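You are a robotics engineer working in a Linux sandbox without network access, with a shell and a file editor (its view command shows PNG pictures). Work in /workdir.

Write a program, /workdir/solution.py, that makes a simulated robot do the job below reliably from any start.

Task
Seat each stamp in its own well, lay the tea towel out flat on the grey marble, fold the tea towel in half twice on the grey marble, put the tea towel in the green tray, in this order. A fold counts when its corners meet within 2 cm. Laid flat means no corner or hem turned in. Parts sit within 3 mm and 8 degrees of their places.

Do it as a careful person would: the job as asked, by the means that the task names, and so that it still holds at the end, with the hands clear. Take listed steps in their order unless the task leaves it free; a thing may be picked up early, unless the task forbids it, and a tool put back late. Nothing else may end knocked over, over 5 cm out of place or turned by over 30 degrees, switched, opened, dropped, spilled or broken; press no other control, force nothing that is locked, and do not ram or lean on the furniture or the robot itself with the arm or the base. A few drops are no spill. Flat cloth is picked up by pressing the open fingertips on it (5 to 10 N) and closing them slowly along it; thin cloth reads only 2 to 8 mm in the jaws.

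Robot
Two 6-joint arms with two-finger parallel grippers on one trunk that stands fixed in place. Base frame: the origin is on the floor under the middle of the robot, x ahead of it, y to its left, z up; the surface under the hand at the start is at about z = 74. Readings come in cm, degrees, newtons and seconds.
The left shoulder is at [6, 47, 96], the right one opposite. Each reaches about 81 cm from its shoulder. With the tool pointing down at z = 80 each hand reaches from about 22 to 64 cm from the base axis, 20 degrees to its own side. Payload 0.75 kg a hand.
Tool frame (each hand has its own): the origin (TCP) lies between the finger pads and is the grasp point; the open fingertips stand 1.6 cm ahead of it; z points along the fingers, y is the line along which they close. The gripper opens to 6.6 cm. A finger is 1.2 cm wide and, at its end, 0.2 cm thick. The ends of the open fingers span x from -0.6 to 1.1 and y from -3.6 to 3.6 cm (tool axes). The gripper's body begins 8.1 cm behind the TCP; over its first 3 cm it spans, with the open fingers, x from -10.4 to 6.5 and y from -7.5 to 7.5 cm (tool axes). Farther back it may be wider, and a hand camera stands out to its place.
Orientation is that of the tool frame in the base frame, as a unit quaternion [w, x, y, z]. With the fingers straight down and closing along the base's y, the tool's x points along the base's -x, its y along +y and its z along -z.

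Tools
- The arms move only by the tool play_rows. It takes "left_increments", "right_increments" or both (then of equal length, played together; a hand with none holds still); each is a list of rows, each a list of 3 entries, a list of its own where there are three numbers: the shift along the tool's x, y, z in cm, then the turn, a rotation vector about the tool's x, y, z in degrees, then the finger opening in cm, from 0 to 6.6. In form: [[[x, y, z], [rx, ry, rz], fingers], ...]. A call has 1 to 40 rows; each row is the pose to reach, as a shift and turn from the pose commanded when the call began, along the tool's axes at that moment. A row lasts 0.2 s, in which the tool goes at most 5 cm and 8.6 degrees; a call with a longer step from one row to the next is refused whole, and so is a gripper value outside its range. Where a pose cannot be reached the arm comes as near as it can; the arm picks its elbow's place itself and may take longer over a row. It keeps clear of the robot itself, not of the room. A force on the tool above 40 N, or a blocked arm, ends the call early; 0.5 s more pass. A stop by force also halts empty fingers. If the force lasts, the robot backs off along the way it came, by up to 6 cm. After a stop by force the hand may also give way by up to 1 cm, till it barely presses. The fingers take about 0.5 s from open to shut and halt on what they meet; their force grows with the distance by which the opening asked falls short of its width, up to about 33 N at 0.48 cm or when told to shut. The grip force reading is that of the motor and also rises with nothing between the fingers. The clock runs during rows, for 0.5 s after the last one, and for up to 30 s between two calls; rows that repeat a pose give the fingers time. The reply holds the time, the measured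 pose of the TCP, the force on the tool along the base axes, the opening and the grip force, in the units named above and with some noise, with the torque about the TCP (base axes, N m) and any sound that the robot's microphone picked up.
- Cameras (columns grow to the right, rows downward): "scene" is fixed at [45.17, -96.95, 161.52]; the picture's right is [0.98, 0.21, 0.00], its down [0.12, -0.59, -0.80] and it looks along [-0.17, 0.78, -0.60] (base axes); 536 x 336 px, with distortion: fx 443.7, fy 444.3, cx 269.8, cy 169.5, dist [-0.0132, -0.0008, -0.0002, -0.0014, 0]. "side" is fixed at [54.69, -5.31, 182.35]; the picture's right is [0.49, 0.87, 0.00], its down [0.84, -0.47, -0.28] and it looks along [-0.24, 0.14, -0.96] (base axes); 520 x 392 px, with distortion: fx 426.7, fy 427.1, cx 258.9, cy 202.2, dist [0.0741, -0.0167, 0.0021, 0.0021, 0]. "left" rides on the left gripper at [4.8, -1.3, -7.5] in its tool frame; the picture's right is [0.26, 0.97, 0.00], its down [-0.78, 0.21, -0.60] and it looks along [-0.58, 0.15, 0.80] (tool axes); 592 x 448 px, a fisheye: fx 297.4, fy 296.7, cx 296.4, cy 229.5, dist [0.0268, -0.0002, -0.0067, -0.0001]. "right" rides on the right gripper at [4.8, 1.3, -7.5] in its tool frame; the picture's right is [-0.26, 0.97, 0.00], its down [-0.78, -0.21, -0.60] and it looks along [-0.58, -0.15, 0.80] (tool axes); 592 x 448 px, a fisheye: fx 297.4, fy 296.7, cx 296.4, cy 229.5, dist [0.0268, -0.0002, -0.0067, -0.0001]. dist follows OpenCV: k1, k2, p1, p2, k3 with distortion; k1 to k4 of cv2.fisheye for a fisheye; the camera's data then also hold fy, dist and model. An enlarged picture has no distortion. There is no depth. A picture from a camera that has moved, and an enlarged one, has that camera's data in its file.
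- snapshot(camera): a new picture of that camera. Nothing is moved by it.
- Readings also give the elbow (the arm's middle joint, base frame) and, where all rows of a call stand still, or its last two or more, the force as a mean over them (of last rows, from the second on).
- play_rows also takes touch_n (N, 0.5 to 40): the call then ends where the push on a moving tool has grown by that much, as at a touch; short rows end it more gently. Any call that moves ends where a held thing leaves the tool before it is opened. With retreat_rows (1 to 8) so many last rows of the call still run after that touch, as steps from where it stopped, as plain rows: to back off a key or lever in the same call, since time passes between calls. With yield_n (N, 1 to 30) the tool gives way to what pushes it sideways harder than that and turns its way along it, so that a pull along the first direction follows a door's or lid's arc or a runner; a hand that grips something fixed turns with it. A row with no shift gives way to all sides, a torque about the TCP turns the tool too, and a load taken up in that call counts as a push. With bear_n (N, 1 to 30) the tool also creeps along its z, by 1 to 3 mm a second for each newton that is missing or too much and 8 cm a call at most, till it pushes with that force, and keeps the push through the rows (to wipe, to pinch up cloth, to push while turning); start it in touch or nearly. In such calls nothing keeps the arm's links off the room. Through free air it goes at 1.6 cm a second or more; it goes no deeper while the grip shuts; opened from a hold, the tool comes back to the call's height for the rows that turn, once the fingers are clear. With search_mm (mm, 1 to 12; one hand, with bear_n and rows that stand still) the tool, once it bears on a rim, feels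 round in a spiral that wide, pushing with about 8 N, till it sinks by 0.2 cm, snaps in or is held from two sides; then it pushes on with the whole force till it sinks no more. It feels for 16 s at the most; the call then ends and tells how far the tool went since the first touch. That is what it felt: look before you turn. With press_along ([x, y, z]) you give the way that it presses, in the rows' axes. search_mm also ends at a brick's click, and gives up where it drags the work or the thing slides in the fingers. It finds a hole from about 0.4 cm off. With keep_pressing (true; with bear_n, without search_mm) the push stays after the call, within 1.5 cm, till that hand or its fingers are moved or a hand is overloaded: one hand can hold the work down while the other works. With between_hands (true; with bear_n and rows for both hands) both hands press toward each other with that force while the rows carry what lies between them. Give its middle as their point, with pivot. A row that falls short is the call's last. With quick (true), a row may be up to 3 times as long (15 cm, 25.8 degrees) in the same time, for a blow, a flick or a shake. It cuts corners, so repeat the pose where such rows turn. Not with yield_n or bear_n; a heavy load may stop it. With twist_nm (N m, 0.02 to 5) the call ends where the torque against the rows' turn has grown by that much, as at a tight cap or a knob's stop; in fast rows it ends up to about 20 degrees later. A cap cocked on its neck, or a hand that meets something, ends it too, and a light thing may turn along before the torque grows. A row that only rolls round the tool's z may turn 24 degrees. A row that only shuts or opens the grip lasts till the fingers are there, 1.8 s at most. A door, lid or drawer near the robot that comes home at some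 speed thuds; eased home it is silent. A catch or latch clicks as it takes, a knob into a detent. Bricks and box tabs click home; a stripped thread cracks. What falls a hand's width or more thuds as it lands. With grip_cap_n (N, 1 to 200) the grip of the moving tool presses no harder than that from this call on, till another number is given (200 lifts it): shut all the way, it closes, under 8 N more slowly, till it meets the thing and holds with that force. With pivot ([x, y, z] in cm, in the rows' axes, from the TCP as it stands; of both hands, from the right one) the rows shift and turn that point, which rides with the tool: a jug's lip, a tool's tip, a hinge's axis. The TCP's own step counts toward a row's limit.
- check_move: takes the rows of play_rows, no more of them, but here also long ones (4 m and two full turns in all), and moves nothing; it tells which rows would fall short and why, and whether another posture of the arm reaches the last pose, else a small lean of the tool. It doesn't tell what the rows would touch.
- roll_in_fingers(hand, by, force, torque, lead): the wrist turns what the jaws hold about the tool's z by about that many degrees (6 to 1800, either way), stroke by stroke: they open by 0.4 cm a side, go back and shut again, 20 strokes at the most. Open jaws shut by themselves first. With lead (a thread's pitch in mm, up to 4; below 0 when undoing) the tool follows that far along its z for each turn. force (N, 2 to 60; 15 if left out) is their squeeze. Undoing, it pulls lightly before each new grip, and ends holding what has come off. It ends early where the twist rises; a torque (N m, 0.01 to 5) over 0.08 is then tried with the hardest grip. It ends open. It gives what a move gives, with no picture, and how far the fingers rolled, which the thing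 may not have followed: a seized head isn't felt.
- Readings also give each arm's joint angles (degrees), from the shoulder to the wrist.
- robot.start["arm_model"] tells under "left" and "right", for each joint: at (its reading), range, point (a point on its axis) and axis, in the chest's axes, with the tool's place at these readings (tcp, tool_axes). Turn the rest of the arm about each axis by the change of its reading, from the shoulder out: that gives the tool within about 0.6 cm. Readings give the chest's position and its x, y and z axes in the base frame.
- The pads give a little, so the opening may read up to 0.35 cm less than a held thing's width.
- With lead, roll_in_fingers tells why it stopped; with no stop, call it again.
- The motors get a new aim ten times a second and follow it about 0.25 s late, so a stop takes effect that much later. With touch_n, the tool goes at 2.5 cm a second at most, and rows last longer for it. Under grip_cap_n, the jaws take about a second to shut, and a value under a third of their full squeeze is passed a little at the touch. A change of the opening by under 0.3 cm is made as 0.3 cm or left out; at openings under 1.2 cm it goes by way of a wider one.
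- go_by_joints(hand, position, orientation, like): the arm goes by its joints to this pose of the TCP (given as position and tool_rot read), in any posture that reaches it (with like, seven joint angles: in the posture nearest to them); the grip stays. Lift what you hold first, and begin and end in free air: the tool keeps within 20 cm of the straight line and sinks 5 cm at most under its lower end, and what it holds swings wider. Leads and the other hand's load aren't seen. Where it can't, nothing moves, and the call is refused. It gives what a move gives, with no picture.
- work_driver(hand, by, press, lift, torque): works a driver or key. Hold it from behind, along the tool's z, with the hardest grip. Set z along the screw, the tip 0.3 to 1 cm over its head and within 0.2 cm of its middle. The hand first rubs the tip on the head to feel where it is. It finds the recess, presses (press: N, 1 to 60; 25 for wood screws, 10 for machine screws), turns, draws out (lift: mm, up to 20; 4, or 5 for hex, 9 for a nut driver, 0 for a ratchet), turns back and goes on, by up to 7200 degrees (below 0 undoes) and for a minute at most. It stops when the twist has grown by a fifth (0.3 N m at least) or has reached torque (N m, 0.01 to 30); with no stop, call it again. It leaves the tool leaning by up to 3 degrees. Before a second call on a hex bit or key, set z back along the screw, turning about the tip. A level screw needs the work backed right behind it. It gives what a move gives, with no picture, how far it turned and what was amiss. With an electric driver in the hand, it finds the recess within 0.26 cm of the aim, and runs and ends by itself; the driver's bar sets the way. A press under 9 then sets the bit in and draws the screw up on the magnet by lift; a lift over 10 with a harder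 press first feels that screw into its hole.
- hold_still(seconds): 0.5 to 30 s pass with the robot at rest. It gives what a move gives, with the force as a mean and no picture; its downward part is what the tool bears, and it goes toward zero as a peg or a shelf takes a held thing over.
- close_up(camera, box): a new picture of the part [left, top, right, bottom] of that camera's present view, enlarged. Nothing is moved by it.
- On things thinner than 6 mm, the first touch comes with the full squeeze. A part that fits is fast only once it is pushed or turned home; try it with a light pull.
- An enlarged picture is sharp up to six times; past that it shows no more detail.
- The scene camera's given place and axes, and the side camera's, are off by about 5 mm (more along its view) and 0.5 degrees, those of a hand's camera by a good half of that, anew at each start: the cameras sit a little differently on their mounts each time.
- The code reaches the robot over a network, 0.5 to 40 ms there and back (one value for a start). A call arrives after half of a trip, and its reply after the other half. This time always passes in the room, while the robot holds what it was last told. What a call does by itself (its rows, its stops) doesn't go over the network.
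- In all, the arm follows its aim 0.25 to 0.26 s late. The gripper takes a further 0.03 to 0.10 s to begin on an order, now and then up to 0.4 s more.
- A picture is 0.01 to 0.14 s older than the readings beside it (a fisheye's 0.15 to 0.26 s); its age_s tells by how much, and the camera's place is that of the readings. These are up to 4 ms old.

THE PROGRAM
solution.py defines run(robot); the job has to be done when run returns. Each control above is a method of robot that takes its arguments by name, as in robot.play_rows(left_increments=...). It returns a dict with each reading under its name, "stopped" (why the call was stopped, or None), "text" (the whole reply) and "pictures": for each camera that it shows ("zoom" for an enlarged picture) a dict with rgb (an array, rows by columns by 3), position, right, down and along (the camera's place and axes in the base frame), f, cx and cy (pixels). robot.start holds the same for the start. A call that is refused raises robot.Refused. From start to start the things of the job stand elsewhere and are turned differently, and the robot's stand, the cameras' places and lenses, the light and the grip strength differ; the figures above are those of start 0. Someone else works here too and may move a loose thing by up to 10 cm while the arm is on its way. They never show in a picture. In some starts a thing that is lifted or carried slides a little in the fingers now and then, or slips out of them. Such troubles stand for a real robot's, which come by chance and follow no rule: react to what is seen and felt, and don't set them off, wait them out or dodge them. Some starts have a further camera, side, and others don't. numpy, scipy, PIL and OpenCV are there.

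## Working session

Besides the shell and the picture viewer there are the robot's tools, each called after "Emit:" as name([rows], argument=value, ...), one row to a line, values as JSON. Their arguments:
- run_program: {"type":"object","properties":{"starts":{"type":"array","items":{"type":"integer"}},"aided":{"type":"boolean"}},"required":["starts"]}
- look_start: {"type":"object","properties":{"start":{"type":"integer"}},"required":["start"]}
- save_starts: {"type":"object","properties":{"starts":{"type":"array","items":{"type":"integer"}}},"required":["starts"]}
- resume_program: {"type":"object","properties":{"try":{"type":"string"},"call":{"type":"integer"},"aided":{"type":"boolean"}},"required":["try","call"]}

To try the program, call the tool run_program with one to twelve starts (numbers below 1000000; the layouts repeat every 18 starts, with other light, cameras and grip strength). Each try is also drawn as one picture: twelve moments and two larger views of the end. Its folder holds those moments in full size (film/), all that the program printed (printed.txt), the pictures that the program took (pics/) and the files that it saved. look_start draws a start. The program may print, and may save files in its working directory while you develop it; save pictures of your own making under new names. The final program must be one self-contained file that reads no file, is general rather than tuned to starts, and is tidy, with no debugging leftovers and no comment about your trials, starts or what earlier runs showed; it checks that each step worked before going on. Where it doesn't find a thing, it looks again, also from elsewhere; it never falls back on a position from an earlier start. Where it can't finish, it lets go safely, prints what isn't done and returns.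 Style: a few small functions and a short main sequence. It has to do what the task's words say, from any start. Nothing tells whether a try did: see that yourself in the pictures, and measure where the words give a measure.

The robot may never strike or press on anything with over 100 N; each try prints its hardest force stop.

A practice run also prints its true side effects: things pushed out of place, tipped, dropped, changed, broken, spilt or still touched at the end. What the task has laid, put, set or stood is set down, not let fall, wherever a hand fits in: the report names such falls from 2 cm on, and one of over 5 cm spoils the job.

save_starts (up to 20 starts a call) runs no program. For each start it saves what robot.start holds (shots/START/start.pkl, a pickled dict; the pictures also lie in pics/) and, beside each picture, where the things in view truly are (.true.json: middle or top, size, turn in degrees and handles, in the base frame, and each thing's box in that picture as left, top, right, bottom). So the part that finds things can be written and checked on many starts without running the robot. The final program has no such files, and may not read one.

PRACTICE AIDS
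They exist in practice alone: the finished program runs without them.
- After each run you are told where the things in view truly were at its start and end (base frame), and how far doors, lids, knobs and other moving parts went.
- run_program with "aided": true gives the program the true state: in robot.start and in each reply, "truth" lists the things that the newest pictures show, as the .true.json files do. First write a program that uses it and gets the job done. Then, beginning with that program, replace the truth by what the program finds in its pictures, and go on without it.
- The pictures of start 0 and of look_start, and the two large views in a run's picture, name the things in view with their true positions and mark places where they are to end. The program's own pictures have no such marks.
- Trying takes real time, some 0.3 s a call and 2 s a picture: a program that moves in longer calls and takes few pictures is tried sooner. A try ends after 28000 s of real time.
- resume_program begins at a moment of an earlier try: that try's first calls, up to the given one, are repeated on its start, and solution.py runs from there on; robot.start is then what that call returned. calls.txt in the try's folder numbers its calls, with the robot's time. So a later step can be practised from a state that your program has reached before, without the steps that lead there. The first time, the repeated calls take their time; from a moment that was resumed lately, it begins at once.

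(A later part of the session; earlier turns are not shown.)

```bash
cd /workdir; cat dev/src/f_fold.py; cat dev/dbg.py
```

```text
# ---------------------------------------------------------------- folding the towel

SCOOP_LEAN = 42


def slant_for(site, hand, spot, square):
    """The yaw, a little to the left of square to the hems, with which a hand can pinch an end of the middle line; None if it cannot."""
    yaws = (square + slant for slant in (13, 9, 5, 1) if spot[0] > site.edge + 6.5)
    return next((yaw for yaw in yaws if pinch_turn(hand, spot, yaw, [yaw], most=20 if hand == "right" else 34) is not None), None)


def take_end(arms, hand, spot, yaw, width, astride, force=7):
    """Pinch up a ridge at one end of a fold's line, and ease it off the marble."""
    turn = pinch_turn(hand, spot, yaw, [yaw], 8 * (hand == "right"))
    if turn is None:
        raise Trouble("the towel lies out of reach")
    arms.jump(hand, *tips_at(hand, at(spot + 1.5 * way(yaw) * -SIGN[hand], TABLE + 9), yaw, 12 * (hand == "right"))[:2])
    pinch(arms, hand, spot, turn, width, force, astride)
    if not lift(arms, hand, by=1.2):
        raise Trouble("the fingers did not catch the towel")


def on_middle(towel, spot, outward, hem):
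    """The place on the towel's middle line, beside the white stripe nearest to a spot, just inside the hem that lies outward."""
    outward = towel.stripe_way(spot, outward)
    side = way(bearing(outward) + 90)
    beside = side * np.sign(side @ hem) * WHITE_STRIPE / 2
    spot = towel.end_of(spot, outward) - 2.2 * outward
    return towel.white_stripe(spot - beside, side) + beside


def close_view(arms, hand, spot):
    return Towel([view_from_above(arms, hand, spot, 88, 0, box(spot, 8))], spot - 10, spot + 10)


def middle_line(towel, hem):
    """For each hand its end of the line across the towel's middle, as measured from the left edge."""
    middle = towel.places.mean(0)
    across = towel.stripe_way(middle, [1, 0])
    along = way(bearing(across) + 90)
    middle = towel.end_of(middle, along) - BLUE_LENGTH / 2 * along
    return {hand: on_middle(towel, middle - SIGN[hand] * 12 * across, -SIGN[hand] * across, hem * along) for hand in HANDS}


def shortfall(site, hand, end, square):
    """The least shift of its end of the middle line that lets a hand pinch it."""
    shifts = [vec(max(site.edge + 7.5 - end[0], 0), -SIGN[hand] * by) for by in np.arange(0, 16, 0.5)]
    return next((shift for shift in shifts if slant_for(site, hand, end + shift + [0, 0.3 * SIGN[hand]], square) is not None), shifts[-1])


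def slide(arms, site, hand, end, shift):
    """Press on the towel beside an end of its middle line with shut fingers, and draw it a little way along."""
    start = at(np.maximum(end - [0, 7 * SIGN[hand]], [site.edge + 7, site.low + 2]), TABLE - 0.2)
    stop = start + at(shift, 0)
    arms.fingers(hand, 0)
    arms.jump(hand, *tips_at(hand, start + [0, 0, 10])[:2])
    arms.follow({hand: [tips_at(hand, point) for point in (start + [0, 0, 2], start, stop, stop + [0, 0, 3])]}, step=1.2)
    arms.follow({hand: [(*tips_at(hand, stop + [0, 0, 12])[:2], OPEN)]})


def tug(arms, site, corner, shift):
    """Draw the towel along by its near right corner, which may then lie on the board."""
    if not take_corner(arms, site, "right", corner, 4, lambda seen: seen.sense < 0):
        raise Trouble("the corner of the towel was not caught")
    place, yaw = tips_of(arms.goal("right"))[:2] + shift, yaw_of(arms.goal("right")[1])
    carry(arms, {"right": [tips_at("right", at(place, TABLE + z), yaw) for z in (3.5, 2.2)]}, step=1.2)
    let_go(arms, "right", ahead=(-1.5, 0))


def bring_into_reach(arms, site, towel, hem):
    """Shift the flat towel as little as will let each hand reach its end of the middle line; gives these ends and the hands' yaws."""
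    for _ in range(5):
        a, b, c, d = towel.quadrilateral()
        ends, square = middle_line(towel, hem), bearing(a - b + d - c) - 90
        yaws = {hand: slant_for(site, hand, ends[hand], square) for hand in HANDS}
        hand = next((hand for hand in HANDS[::-1] if yaws[hand] is None), None)
        if hand is None:
            return ends, yaws
        shift = shortfall(site, hand, ends[hand], square)
        arms.park(OTHER[hand])
        if shift[1] < -4.5:
            tug(arms, site, c, shift)
        else:
            slide(arms, site, hand, ends[hand], shift)
        towel = survey(arms, site, 11)
    raise Trouble("the towel could not be brought into reach")


def carry_line(arms, span, stages, lean=0):
    """Take the line between the hands through stages of its middle, its bearing and its height."""
    carry(arms, {hand: [tips_at(hand, at(middle - SIGN[hand] * span / 2 * way(line), TABLE + z), line, lean) for middle, line, z in stages]
                 for hand in HANDS}, step=1.8)


def raise_line(arms, near, far, height, place, turned, lean):
    """Lift the towel by a line until it hangs double, and take that line to a place, turned to a bearing."""
    middle, line = (near + far) / 2, bearing(far - near)
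    carry_line(arms, norm(far - near), [(middle, line, 6), (middle, line, height)])
    carry_line(arms, norm(far - near), [((middle + place) / 2, (line + turned) / 2, height), (place, turned, height)], lean)


def lay_outward(arms, site, near, far, depth, lane, reach):
    """Hang the doubled towel before the worktop, and draw it up over the edge until its fold is so far from that."""
    raise_line(arms, near, far, depth + 3.5, vec(site.edge + 10, lane), 90, 12)
    carry_line(arms, norm(far - near), [(vec(site.edge + x, lane), 90, z) for x, z in over_edge(depth, reach)], 12)
    let_go(arms, *HANDS, ahead=(2, 0))
    return vec(site.edge + reach - depth / 2 + 1, lane)


def lay_rightward(arms, site, near, far):
    """Lay the doubled towel down from the left, so that its fold faces the right hand."""
    span, end = norm(far - near), max(site.low + 2.5, -3)
    x, start = site.edge + 7 + span / 2, min(end + 27, 26.5)
    raise_line(arms, near, far, 23, vec(x, start), 0, 0)
    carry_line(arms, span, [(vec(x, y), 0, z) for y, z in ((start - 1, 21.5), (start - 7.5, 18.3), (end + 4, 5), (end, 1.4))])
    let_go(arms, *HANDS, ahead=(0, -1.5))
    return vec(x, end + 10)


def see_folded(arms, site, near, size):
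    arms.park("right")
    picture = overlook(arms, "left", box(near, np.divide(size, 2) + 2))
    return Towel([picture], np.maximum(near - 20, [0, site.low - 1]), near + 20, TABLE + 0.3)


def fold_across(arms, site, towel):
    """Bring the short edges of the flat towel together; gives how it then lies, and the way its fold faces."""
    hem = towel.hem_end()
    ends, yaws = bring_into_reach(arms, site, towel, hem)
    for hand in HANDS:
        across = ends["left"] - ends["right"]
        ends[hand] = on_middle(close_view(arms, hand, ends[hand]), ends[hand], -SIGN[hand] * across, hem * way(bearing(across) + 90))
        take_end(arms, hand, ends[hand], yaws[hand], 3.4, 0.5)
    far, near = ends["left"], ends["right"]
    lane = max(site.low + WIDTH / 2 + 1.2, 3)
    if slant_for(site, "right", vec(site.edge + 7, lane + 3), -13) is not None:
        middle, facing = lay_outward(arms, site, near, far, LENGTH / 2 - 1.2, lane, 26.5), 0
    else:
        middle, facing = lay_rightward(arms, site, near, far), -90
    return see_folded(arms, site, middle, (LENGTH / 2, WIDTH)[::1 if facing == 0 else -1]), facing, hem


def second_line(half, facing, hem):
    """The ends of the line across the doubled towel: at its fold, which faces along a bearing, and at its hems."""
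    a, b, c, d = half.quadrilateral(facing + 90)
    crest, hems = sorted([(a + b) / 2, (c + d) / 2], key=lambda spot: -spot @ way(facing))
    ahead = unit(crest - hems)
    middle = hems + (LENGTH / 4 - WHITE_STRIPE * (hem > 0) - 0.1) * ahead + BIAS[0] * (way(facing + 90) if facing == 0 else -way(facing + 90))
    return middle + 9.2 * ahead, middle - 9.2 * ahead


def fold_along(arms, site, half, facing, hem):
    """Fold the doubled towel once more, square to its first fold."""
    hands, ends = HANDS if facing == 0 else HANDS[::-1], second_line(half, facing, hem)
    far, near = (ends[hands.index(hand)] for hand in HANDS)
    for hand, spot, astride in zip(hands, ends, (0.2, 0.5)):
        take_end(arms, hand, spot, bearing(far - near), 6.4, astride, FORCE[0])
    lane = min(site.marble[1] - 3, 13)
    return see_folded(arms, site, lay_outward(arms, site, near, far, WIDTH / 2 - 2.5, lane, 17.5), (WIDTH / 2, LENGTH / 2))


def scooping(line, lean=SCOOP_LEAN):
    """The turn of the left hand that slants down toward a fold from along a bearing."""
    return tool(line - 90, lean, line + 180)


def scoop(arms, crest, line, depth, width=3.6):
    """Slide the lower finger of the slanting left hand under a fold, coming from along a bearing, and shut the fingers."""
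    turn = scooping(line)
    lower = turn.apply(TIPS + [0, width / 2, 0])
    path = [(at(crest + out * way(line), TABLE + z) - lower, turn, width) for out, z in ((2, 8), (2, 1.5), (1.2, 0.2), (-depth, 0.2))]
    arms.jump("left", *path[0][:2])
    arms.follow({"left": path[:2]})
    arms.follow({"left": path[2:]}, step=0.5)
    arms.follow({"left": [(arms.goal("left")[0] + share * 0.6 * turn.apply([0, width / 2, 0]), None, width * (1 - share))
                          for share in (0.25, 0.5, 0.75, 1, 1, 1)]})
    HOOK[0]("shut")
    return lift(arms, "left", by=2)


def put_in_tray(arms, site, packet):
    """Draw the folded towel by the middle of its last fold round toward the tray, and over the rim into it."""
    site.tray, site.tray_turn = find_tray(arms, site.tray)
    middle, _, _, across = packet.frame()
    crest, line, ahead = packet.end_of(middle, across), bearing(across), site.tray_turn + 90
    skew = next((skew for skew in range(0, 60, 5) if room(
        "left", at(crest + 2 * way(line + skew), TABLE + 2) - scooping(line + skew).apply(TIPS), scooping(line + skew)) > 8), 60)
    if not any(scoop(arms, crest, line + skew, depth) for depth in (1.0, 1.8, 2.6)):
        raise Trouble("the folded towel was not caught")
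    path = [(crest + [1.5, 2], 3, 12), (crest + [4, 8], 3, 42), (site.tray - 20 * way(ahead) + [2, 0], 4, ahead - 15),
            (site.tray - 10 * way(ahead), 7, ahead), (site.tray, 5, ahead), (site.tray + 6.3 * way(ahead), 2.2, ahead)]
    turns = [scooping(toward + skew, lean) for (_, _, toward), lean in zip(path, [SCOOP_LEAN] * 5 + [25])]
    carry(arms, {"left": [(at(place, TABLE + z) - turn.apply(TIPS), turn, None) for (place, z, _), turn in zip(path, turns)]}, 1.5)
    arms.follow({"left": [(None, None, 1.2)] * 3 + [(arms.goal("left")[0] - turns[-1].apply([0, 0, 6]), None, None)]}, step=1)
    return Towel([overlook(arms, "left", box(site.tray, TRAY / 2 + 1), -90)], site.tray - 18, site.tray + 18, TRAY_FLOOR + 0.3)
"""dev helpers: logging arms, state save/restore for resume"""
import sys,time,pickle,os,glob
sys.path.insert(0,'/workdir/dev')
import main
from main import *
np.set_printoptions(precision=2,suppress=True,linewidth=200)
T0=time.time()
_call=Arms.call
def call(self,control,**k):
    r=_call(self,control,**k)
    extra=[l for l in r['text'].split('\n') if l and not l.startswith(('time','left_','right_','chest','left joints','right joints','stops so'))]
    if extra: print('   note:',r['time'],control,extra)
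    return r
Arms.call=call
def show(a,tag,*hs):
    print(f"[{a.read['time']:.1f}s/{time.time()-T0:.0f}s] {tag}",*[f"{h} at {a.pose(h)[0]} off {a.pose(h)[0]-a.goal(h)[0]} F{a.read[h+'_force']} gap {a.gap(h)} q{a.joints(h).round().astype(int)}" for h in hs])
def thing(src,name):
    for t in (src.read if isinstance(src,Arms) else src).get('truth') or []:
        if t['name']==name: return t
def keep(name,obj): pickle.dump(obj,open(name+'.pkl','wb'))
def load(run,name): return pickle.load(open(glob.glob(f'/workdir/runs/{run}*/{name}.pkl')[0],'rb'))
def quiet():
    sys.stdout=open('log.txt','w',buffering=1)
def draw(pic,solids,pose,spots=None):
    im=np.array(pic['rgb']).copy()
    if spots is not None:
        for u,v in spots.astype(int): im[v,u]=(0,255,255)
    for s in solids:
        c=project(pic,placed(s,pose)); cv2.polylines(im,[np.int32(cv2.convexHull(np.float32(c))*16)],True,(0,0,0),1,cv2.LINE_AA,4)
    return im
NPIC=[0]
def save(tag,im):
    os.makedirs('dbg',exist_ok=True); NPIC[0]+=1; cv2.imwrite(f'dbg/{NPIC[0]:03d}_{tag}.jpg',np.ascontiguousarray(im[...,::-1])); return NPIC[0]
def short(v):
    if isinstance(v,np.ndarray): return str(v) if v.size<25 else f'array{v.shape}'
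    if isinstance(v,(tuple,list)): return '('+', '.join(short(x) for x in v[:8])+')'
    if isinstance(v,Rot): return 'R'
    if isinstance(v,dict): return 'pic' if 'rgb' in v else '{'+', '.join(f'{k}:{short(x)}' for k,x in v.items())+'}'
    if isinstance(v,Arms): return ''
    if isinstance(v,float): return f'{v:.2f}'
    return str(v)
ARMS=[None]
def trace(*names):
    for n in names:
        def wrapf(f,n):
            def g(*a,**k):
                if a and isinstance(a[0],Arms): ARMS[0]=a[0]
                try: r=f(*a,**k)
                except Trouble as e:
                    print(f'[{ARMS[0].read["time"]:.0f}s] {n} raised',e); raise
                A=ARMS[0]
                print(f'[{A.read["time"] if A else 0:.0f}s/{time.time()-T0:.0f}] {n}{short([x for x in a if isinstance(x,str)])} ->',short(r)); return r
            return g
        setattr(main,n,wrapf(getattr(main,n),n))
def watch_fits():
    _fo=main.fit_outline
    def fo(picture,solids,spots,g,f):
        r=_fo(picture,solids,spots,g,f); n=save('fit',draw(picture,solids,r[0],spots)); keep(f'dbg/{n:03d}',(picture,g,f)); print('     fit',n,r[0],round(r[1],2),'moved',r[0]-g[0]); return r
    main.fit_outline=fo

def watch_moves():
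    _lo=Arms.lower_onto
    def lo(s,h,p,R,**k):
        r=_lo(s,h,p,R,**k); print('     lower_onto miss',s.pose(h)[0]-p,s.gap(h)); return r
    Arms.lower_onto=lo
    _ph=main.press_home
    def ph(a,seat,turn):
        r=_ph(a,seat,turn); print('     press_home',r,a.pose('right')[0]-seat,a.read['right_force']); return r
    main.press_home=ph

# ---- checkpoints for resume_program
def ncalls():
    return NC[0]
NC=[0]
class Counting:
    def __init__(s,robot): s._r=robot; s.start=robot.start; s.Refused=robot.Refused
    def __getattr__(s,n):
        f=getattr(s._r,n)
        def g(**k):
            NC[0]+=1; r=f(**k); LAST[0]=r; return r
        return g
LAST=[None]
def checkpoint(a,tag,**extra):
    a.wait(); st={k:v for k,v in a.__dict__.items() if k!='robot'}
    keep('cp_'+tag,dict(state=st,start=a.robot.start,n=NC[0],extra=extra)); print('CHECKPOINT',tag,'call',NC[0],'time',a.read['time'])
def begin(robot):
    """Arms, and the extras of the checkpoint if this is a resumed run"""
    quiet(); r=Counting(robot)
    if robot.start['time']<0.01: a=Arms(r); ARMS[0]=a; return a,None
    for f in sorted(glob.glob('/workdir/runs/*/cp_*.pkl')):
        c=pickle.load(open(f,'rb')); rd=c['state']['read']
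        if abs(rd['time']-robot.start['time'])<0.3 and norm(vec(*rd['left_position'])-robot.start['left_position'])<0.3 and norm(vec(*rd['right_position'])-robot.start['right_position'])<0.3:
            r.start=c['start']; a=Arms(r); a.__dict__.update(c['state']); a.read.update(robot.start); NC[0]=c['n']; ARMS[0]=a; print('resumed',f); return a,dict(c['extra'],tag=f.split('cp_')[1][:-4])
    raise SystemExit('no checkpoint')
def corners(a):
    t=thing(a,'tea towel'); return None if t is None else np.array(t['own_corners'])
def towel(a,tag=''):
    t=thing(a,'tea towel'); print('   towel',tag,*((t['own_corners'],t['lies_open'],'top',t['top_z']) if t else ['unseen']))
def shot(a,tag,pic):
    n=save(tag,pic['rgb']); keep(f'dbg/{n:03d}_{tag}',dict(pic=pic,towel=thing(a,'tea towel'),truth=a.read.get('truth')))
_look=Arms.look
def look(s,*x,**k):
    p=_look(s,*x,**k)
    if LAST[0] and LAST[0].get('truth'): s.read['truth']=LAST[0]['truth']
    return p
Arms.look=look
def draw_towel(T,C=None,true=None):
    im=T.rgb.copy(); px=lambda p:tuple(np.int32((np.asarray(p)[:2]-T.points[0,0,:2])[::-1]*SCALE).tolist())
    cv2.drawContours(im,cv2.findContours(np.uint8(T.shape),cv2.RETR_EXTERNAL,cv2.CHAIN_APPROX_NONE)[0],-1,(255,255,0),1)
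    for s,c,l,w,_ in C or []:
        if s<0.45: continue
        cv2.line(im,px(c),px(c+5*l),(255,0,0),2); cv2.line(im,px(c),px(c+2.5*w),(0,255,0),2); cv2.putText(im,'%d'%(100*s),px(c-2*l-2*w),0,0.45,(0,0,0),1,cv2.LINE_AA)
    for i,c in enumerate([] if true is None else true): cv2.circle(im,px(c),3,(255,0,255),-1)
    return im
def tray(a,tag=''):
    t=thing(a,'green tray'); print('   tray',tag,t and {k:v for k,v in t.items() if k not in('name','box','size')})
def variant(name):
    os.makedirs('/workdir/locks',exist_ok=True)
    for i in range(99):
        try: os.mkdir(f'/workdir/locks/{name}_{i}'); print('VARIANT',i,time.strftime('%H:%M:%S')); return i
        except FileExistsError: pass
def survey_dbg(a,yc,tag):
    a.follow({h:[(None,None,OPEN)] for h in HANDS}); a.park('right')
    area=np.array([[x,yc+y,74] for x in (21,61) for y in (-26,0,26)],float)
    pic=overlook(a,area); shot(a,tag,pic); towel(a); return pic
def P(h,p,yaw=None,g=None): return (p,upright(h,p,yaw),g)
def meet(a):
    c=corners(a); print('   meet 03/12',norm(c[0]-c[3]).round(1),norm(c[1]-c[2]).round(1),'01/23',norm(c[0]-c[1]).round(1),norm(c[2]-c[3]).round(1),'02/13',norm(c[0]-c[2]).round(1),norm(c[1]-c[3]).round(1))
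def pinch2(a,h,spot,turn,width,force=6):
    point = at(spot, TABLE + 0.8) - turn.apply(TIPS)
    a.follow({h: [(point + [0, 0, 4], turn, width), (point, None, None)]}, step=1.5)
    down = turn.inv().apply([0, 0, -1]).tolist()
    a.fingers(h, *[width] * 5, bear_n=force, press_along=down)
    for _ in range(3):
        g=a.gap(h); ok=a.fingers(h, g/2, 0, 0, bear_n=force, press_along=down)
        if ok: break
def TP(h,p,yaw=None,g=None):
    """pose that puts the fingertips at p"""
    R=upright(h,p+[0,0,1.65],yaw); return (p-R.apply(TIPS),R,g)

def watch_cloth():
    """log the towel steps with the truth"""
    def after(name,f):
        g0=getattr(main,name)
        def g(*a,**k):
            A=a[0]
            try: r=g0(*a,**k)
            except Trouble as e: print(f'[{A.read["time"]:.0f}s] {name} raised',e); raise
            print(f'[{A.read["time"]:.0f}s/{time.time()-T0:.0f}] {name}',*[x for x in a if isinstance(x,str)],end=' '); f(A,a,r); return r
        setattr(main,name,g)
    def tw(A):
        t=thing(A,'tea towel'); return 'unseen' if t is None else f"{t['own_corners']} {t['lies_open']} top {t['top_z']}".replace(', ',',')
    def pin(A,a,r):
        h=a[1]; p,R=A.pose(h); tip=p+R.apply(TIPS); c=corners(A)
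        print('spot',a[2].round(1),'miss',(tip-at(a[2],74)).round(1),'lean',round(np.degrees(np.arccos(-R.apply([0,0,1])[2]))),'w',a[4],'gap',A.gap(h),'roll',round(np.degrees(R.apply([0,1,0])[2]),2),'' if c is None else f'nearest c{norm(c-tip).argmin()} {norm(c-tip).min():.1f}')
    after('pinch',pin)
    after('lift',lambda A,a,r:print(r,[A.gap(h) for h in a[1:]],tw(A)))
    after('stretch',lambda A,a,r:print(round(r,1),[A.gap(h) for h in HANDS],tw(A)))
    after('trail',lambda A,a,r:print(tw(A)))
    after('carry_edge',lambda A,a,r:print(tw(A)))
    after('take_long_edge',lambda A,a,r:print(r))
    after('tug',lambda A,a,r:print(a[3],tw(A)))
    after('pull_off_tray',lambda A,a,r:print(r,tw(A)))
    after('let_go',lambda A,a,r:print(tw(A)))
    after('take_corner',lambda A,a,r:print(r and (round(r.score,2),r.sense,round(bearing(r.along)))))
    after('find_tray',lambda A,a,r:print(r,(thing(A,'green tray') or {}).get('centre'),(thing(A,'green tray') or {}).get('yaw')))
    def sv(A,a,r):
        print('sides',norm(np.roll(r.quadrilateral(),-1,0)-r.quadrilateral()),'misfit',round(r.misfit(42.8,30.2),2),round(r.misfit(42.8,15.1),2),'hem',r.hem_end(),tw(A))
    after('survey',sv)
    after('see_folded',lambda A,a,r:print('sides',norm(np.roll(r.quadrilateral(),-1,0)-r.quadrilateral()),'misfit',round(r.misfit(max(a[3]),min(a[3])),2),tw(A),corner_gap(A)))
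    after('slide',lambda A,a,r:print(a[3],a[4],tw(A)))
    _i=Towel.__init__
    def init(s,pic,low,high,height=TABLE):
        A=ARMS[0]; n=NPIC[0]+1; os.makedirs('dbg',exist_ok=True); keep(f'dbg/{n:03d}',dict(pic=pic,low=low,high=high,height=height,towel=thing(A,'tea towel')))
        try: _i(s,pic,low,high,height)
        except Trouble: save('none',pic[0]['rgb']); raise
        caller=sys._getframe(1).f_code.co_name
        save(caller,draw_towel(s,s.corners() if caller in('survey','take_corner','take_long_edge') else None,corners(A)))
    Towel.__init__=init
def corner_gap(a):
    c=corners(a); return None if c is None else f'MAX {norm(c[:,None]-c).max():.1f} 01/23 {norm(c[0]-c[1]):.1f} {norm(c[2]-c[3]):.1f} 03/12 {norm(c[0]-c[3]):.1f} {norm(c[1]-c[2]):.1f}'

def watch_carry():
    g0=main.carry
    def g(a,paths,*x,**k):
        g0(a,paths,*x,**k); t=thing(a,'tea towel'); print('     carried',[(a.pose(h)[0].round(1).tolist(),a.gap(h)) for h in paths],t and str(t['own_corners']).replace(', ',','))
    main.carry=g
def flat_state(a,site,run,n):
    d=pickle.load(open(f'/workdir/runs/{run}/dbg/{n:03d}.pkl','rb')); return Towel(d['pic'],d['low'],d['high'],d['height'])

def st(a,tag): t=thing(a,'tea towel'); print('   ',tag,t and str(t['own_corners']).replace(', ',','),t and t['top_z'],corner_gap(a))
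def leaned(p,yaw,lean,toward): R=tool(yaw,lean,toward); return (p-R.apply(TIPS),R,None)
def tips(a,h): p,R=a.goal(h); return p+R.apply(TIPS)
def watch_sink():
    _s=Arms.sink
    def s(a,h,*x,**k):
        r=_s(a,h,*x,**k); print('     sink miss',(a.pose(h)[0]-a.goal(h)[0]).round(2)); return r
    Arms.sink=s
```

```bash
cd /workdir; cat dev/src/d_clothsee.py
```

```text
# ---------------------------------------------------------------- seeing marble, tray and towel

MARBLE, TRAY, TRAY_RIM, TRAY_FLOOR = vec(38, 50), vec(27, 20.5), TABLE + 2.2, TABLE + 0.4
LENGTH, WIDTH, BLUE_STRIPE, WHITE_STRIPE = 44.0, 30.2, 3.2, 1.2
WORKTOP = vec(12, -40), vec(72, 80)
SCALE = 6

Corner = namedtuple("Corner", "score place along across sense")


def disc(radius):
    return cv2.getStructuringElement(cv2.MORPH_ELLIPSE, (2 * round(radius * SCALE) + 1,) * 2)


def largest(mask):
    parts, count = ndimage.label(mask)
    return parts == 1 + np.argmax(np.bincount(parts.ravel(), minlength=2)[1:])


def rectangle(places):
    """Middle, size and bearing of the long side of the smallest rectangle round some places."""
    middle, size, angle = cv2.minAreaRect(np.float32(places[:, :2]))
    return vec(*middle), vec(max(size), min(size)), wrap(angle + 90 * (size[1] > size[0]), 180)


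def see_marble(picture):
    """Middle of the marble, as the oblong with the best border of grey against wood, and that border's contrast."""
    points = grid(*WORKTOP, TABLE, SCALE)
    rgb = redraw(picture, points)
    warmth = np.where(rgb.max(2) > 40, np.clip(-blueness(rgb), -0.05, 0.45), 0.15)
    rows, columns = np.int32(MARBLE * SCALE)
    border = np.pad(np.pad(np.zeros((rows - 2 * SCALE, columns - 2 * SCALE)), SCALE, constant_values=-1), SCALE, constant_values=1)
    contrast = cv2.filter2D(warmth, -1, border - border.mean() * np.abs(border) / np.abs(border).mean()) / (border > 0).sum()
    return points[np.unravel_index(contrast.argmax(), contrast.shape)][:2], contrast.max()


def see_tray(picture):
    """Middle, size and bearing of the largest green thing; None if there is none."""
    points = grid(*WORKTOP, TRAY_RIM, SCALE)
    red, green, blue = np.moveaxis(np.log(cv2.GaussianBlur(redraw(picture, points), (0, 0), 1) + np.float32(8)), 2, 0)
    mask = ndimage.binary_opening((green - red > 0.17) & (blue - green < 0.3 * (green - red)), disc(0.2))
    mask &= largest(cv2.dilate(np.uint8(mask), disc(1.5)))
    return rectangle(points[mask]) if mask.sum() > 60 * SCALE ** 2 else None


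class Towel:
    """The towel on the worktop, between two corners of a box, as pictures of equal bands of that box show it."""

    def __init__(self, pictures, low, high, height=TABLE):
        self.points = grid(low, high, height + 0.1, SCALE)
        bands = map(redraw, pictures, np.array_split(self.points, len(pictures)))
        self.rgb = cv2.GaussianBlur(np.vstack(list(bands)), (0, 0), 0.7)
        level = np.log(self.rgb + np.float32(8))
        tint = np.minimum(level[..., 2] - level[..., 0], 3 * (level[..., 2] - level[..., 1]))
        grey = (np.abs(tint) < 0.25) & (self.rgb.min(2) > 40)
        cast, light = (np.median(values[grey]) if grey.any() else 0 for values in (tint, self.rgb.max(2)))
        self.hidden = ndimage.binary_opening((self.rgb.max(2) <= 0.45 * light) & (tint < cast + 0.4), disc(0.4))
        blue = ndimage.binary_opening((tint > cast + 0.25) & (level[..., 1] > level[..., 0]) & ~self.hidden, disc(0.3))
        self.shape = ndimage.binary_fill_holes(largest(cv2.morphologyEx(np.uint8(blue), cv2.MORPH_CLOSE, disc(1.2))))
        self.blue = blue & self.shape
        self.places = self.points[self.shape][:, :2]
        if len(self.places) < 5 * SCALE ** 2:
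            raise Trouble("the towel is not where it was expected")
        self.edge = max(cv2.findContours(np.uint8(self.shape), cv2.RETR_EXTERNAL, cv2.CHAIN_APPROX_NONE)[0], key=len)[:, 0, ::-1]
        self.outline = self.points[tuple(self.edge.T)][:, :2]

    def corners(self):
        """What looks most like corners of its blue part, best first, with the ways along the long and the short side."""
        u, v = np.meshgrid(np.arange(-2.9, 7, 0.4), np.arange(-1.9, 4, 0.4), indexing="ij")
        inside = (u > 0) & (v > 0)
        stripe = inside & (u % (BLUE_STRIPE + WHITE_STRIPE) < BLUE_STRIPE)
        near = np.exp(-np.hypot(u, v) / 4)
        weights = sum(share * part * near / near[part].sum() for share, part in ((1, stripe), (-0.3, inside & ~stripe), (-1.5, ~inside)))
        blue = np.pad(np.float32(self.blue), 9 * SCALE)
        covered = np.pad(np.float32(self.shape | self.hidden), 9 * SCALE, constant_values=1)
        turns, scores = list(itertools.product(range(0, 360, 6), (90, -90))), []
        for angle, side in turns:
            offsets = np.int32(np.round(SCALE * (u[..., None] * way(angle) + v[..., None] * way(angle + side) + 9)))
            scores.append(sum(image[tuple(np.moveaxis(self.edge[:, None] + offsets[part], 2, 0))] @ weights[part]
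                              for image, part in ((blue, inside), (covered, ~inside))))
        scores, places, found = np.array(scores), self.outline, []
        while scores.max() > 0.3:
            turn, spot = np.unravel_index(scores.argmax(), scores.shape)
            found.append(Corner(scores.max(), places[spot], way(turns[turn][0]), way(sum(turns[turn])), turns[turn][1] // 90))
            scores[:, norm(places - places[spot]) < 4] = 0
        return found

    def frame(self, facing=90):
        """Middle and size of the rectangle round its blue part, and the ways along the long and the short side."""
        middle, size, angle = rectangle(self.places)
        angle = wrap(angle - facing, 180) + facing
        return middle, size, way(angle), way(angle - 90)

    def quadrilateral(self, facing=90):
        """Where straight lines along its four sides meet, in order round it, a long side first."""
        middle, size, along, across = self.frame(facing)
        lines = []
        for out, (reach, half) in zip((along, across, -along, -across), itertools.cycle((size / 2, size[::-1] / 2))):
            side = way(bearing(out) + 90)
            depth, place = (self.outline - middle) @ out, (self.outline - middle) @ side
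            near = (depth > max(reach - 4, 0)) & (np.abs(place) < half - 2)
            slope, offset = np.polyfit(place[near], depth[near], 1) if near.sum() > 10 else (0, reach)
            lines.append(np.r_[out - slope * side, offset])
        return np.array([middle + np.linalg.solve([a[:2], b[:2]], [a[2], b[2]]) for a, b in zip(lines, np.roll(lines, -1, 0))])

    def misfit(self, length, width):
        """By how many cm, at worst, it differs from a whole rectangle of this size."""
        tips = self.quadrilateral()
        sides = norm(np.roll(tips, -1, 0) - tips) - [length, width, length, width]
        bulges = [cv2.pointPolygonTest(np.float32(tips), place.tolist(), True) for place in self.outline[::3]]
        return max(np.abs(sides).max() / 1.3, np.abs(bulges).max(), max(norm(self.outline - tip).min() for tip in tips))

    def colours(self, places):
        rows, columns = np.moveaxis((places - self.points[0, 0, :2]) * SCALE, -1, 0).astype(np.float32)
        return np.log(cv2.remap(self.rgb, columns, rows, cv2.INTER_LINEAR) + np.float32(8))

    def hem_end(self):
        """1 if, lying flat, it has its white hem at the left end, else -1."""
        a, b, c, d = self.quadrilateral()
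        unlike = []
        for ends, out in (((a, d), unit(a - b)), ((b, c), unit(b - a))):
            line = np.linspace(*ends, 60)[3:-3, None]
            beyond, stripe = (self.colours(line + np.outer(start + vec(0.4, 0.6, 0.8), out)) for start in (0, -BLUE_STRIPE - WHITE_STRIPE))
            unlike.append(np.abs(beyond - stripe).mean())
        return 1 if unlike[0] < unlike[1] else -1

    def stripe_way(self, point, roughly, within=12):
        """The way in which the stripes run near a point."""
        smooth = cv2.GaussianBlur(np.float32(self.blue), (0, 0), 2)
        slopes = np.gradient(smooth, axis=0) + 1j * np.gradient(smooth, axis=1)
        near = (norm(self.points[..., :2] - point) < within) & (cv2.erode(np.uint8(self.shape), disc(1)) > 0)
        angle = np.degrees(np.angle(-(slopes[near] ** 2).sum())) / 2
        return way(bearing(roughly) + wrap(angle - bearing(roughly), 180))

    def white_stripe(self, point, along):
        """The place on the middle line of the white stripe that is nearest to a point."""
        offsets = self.points[self.blue][:, :2] - point
        phases = offsets[norm(offsets) < 6.6] @ along * 2 * np.pi / (BLUE_STRIPE + WHITE_STRIPE)
        taper = np.cos(norm(offsets[norm(offsets) < 6.6]) / 6.6 * np.pi / 2)
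        return point + along * np.angle(-taper @ np.exp(1j * phases)) * (BLUE_STRIPE + WHITE_STRIPE) / (2 * np.pi)

    def end_of(self, point, out):
        """Where a line from a point leaves it."""
        band = self.places[np.abs((self.places - point) @ way(bearing(out) + 90)) < 2.2]
        if len(band) < 5 * SCALE ** 2:
            raise Trouble("the towel is no longer where it was")
        return point + out * np.percentile((band - point) @ out, 99)
```

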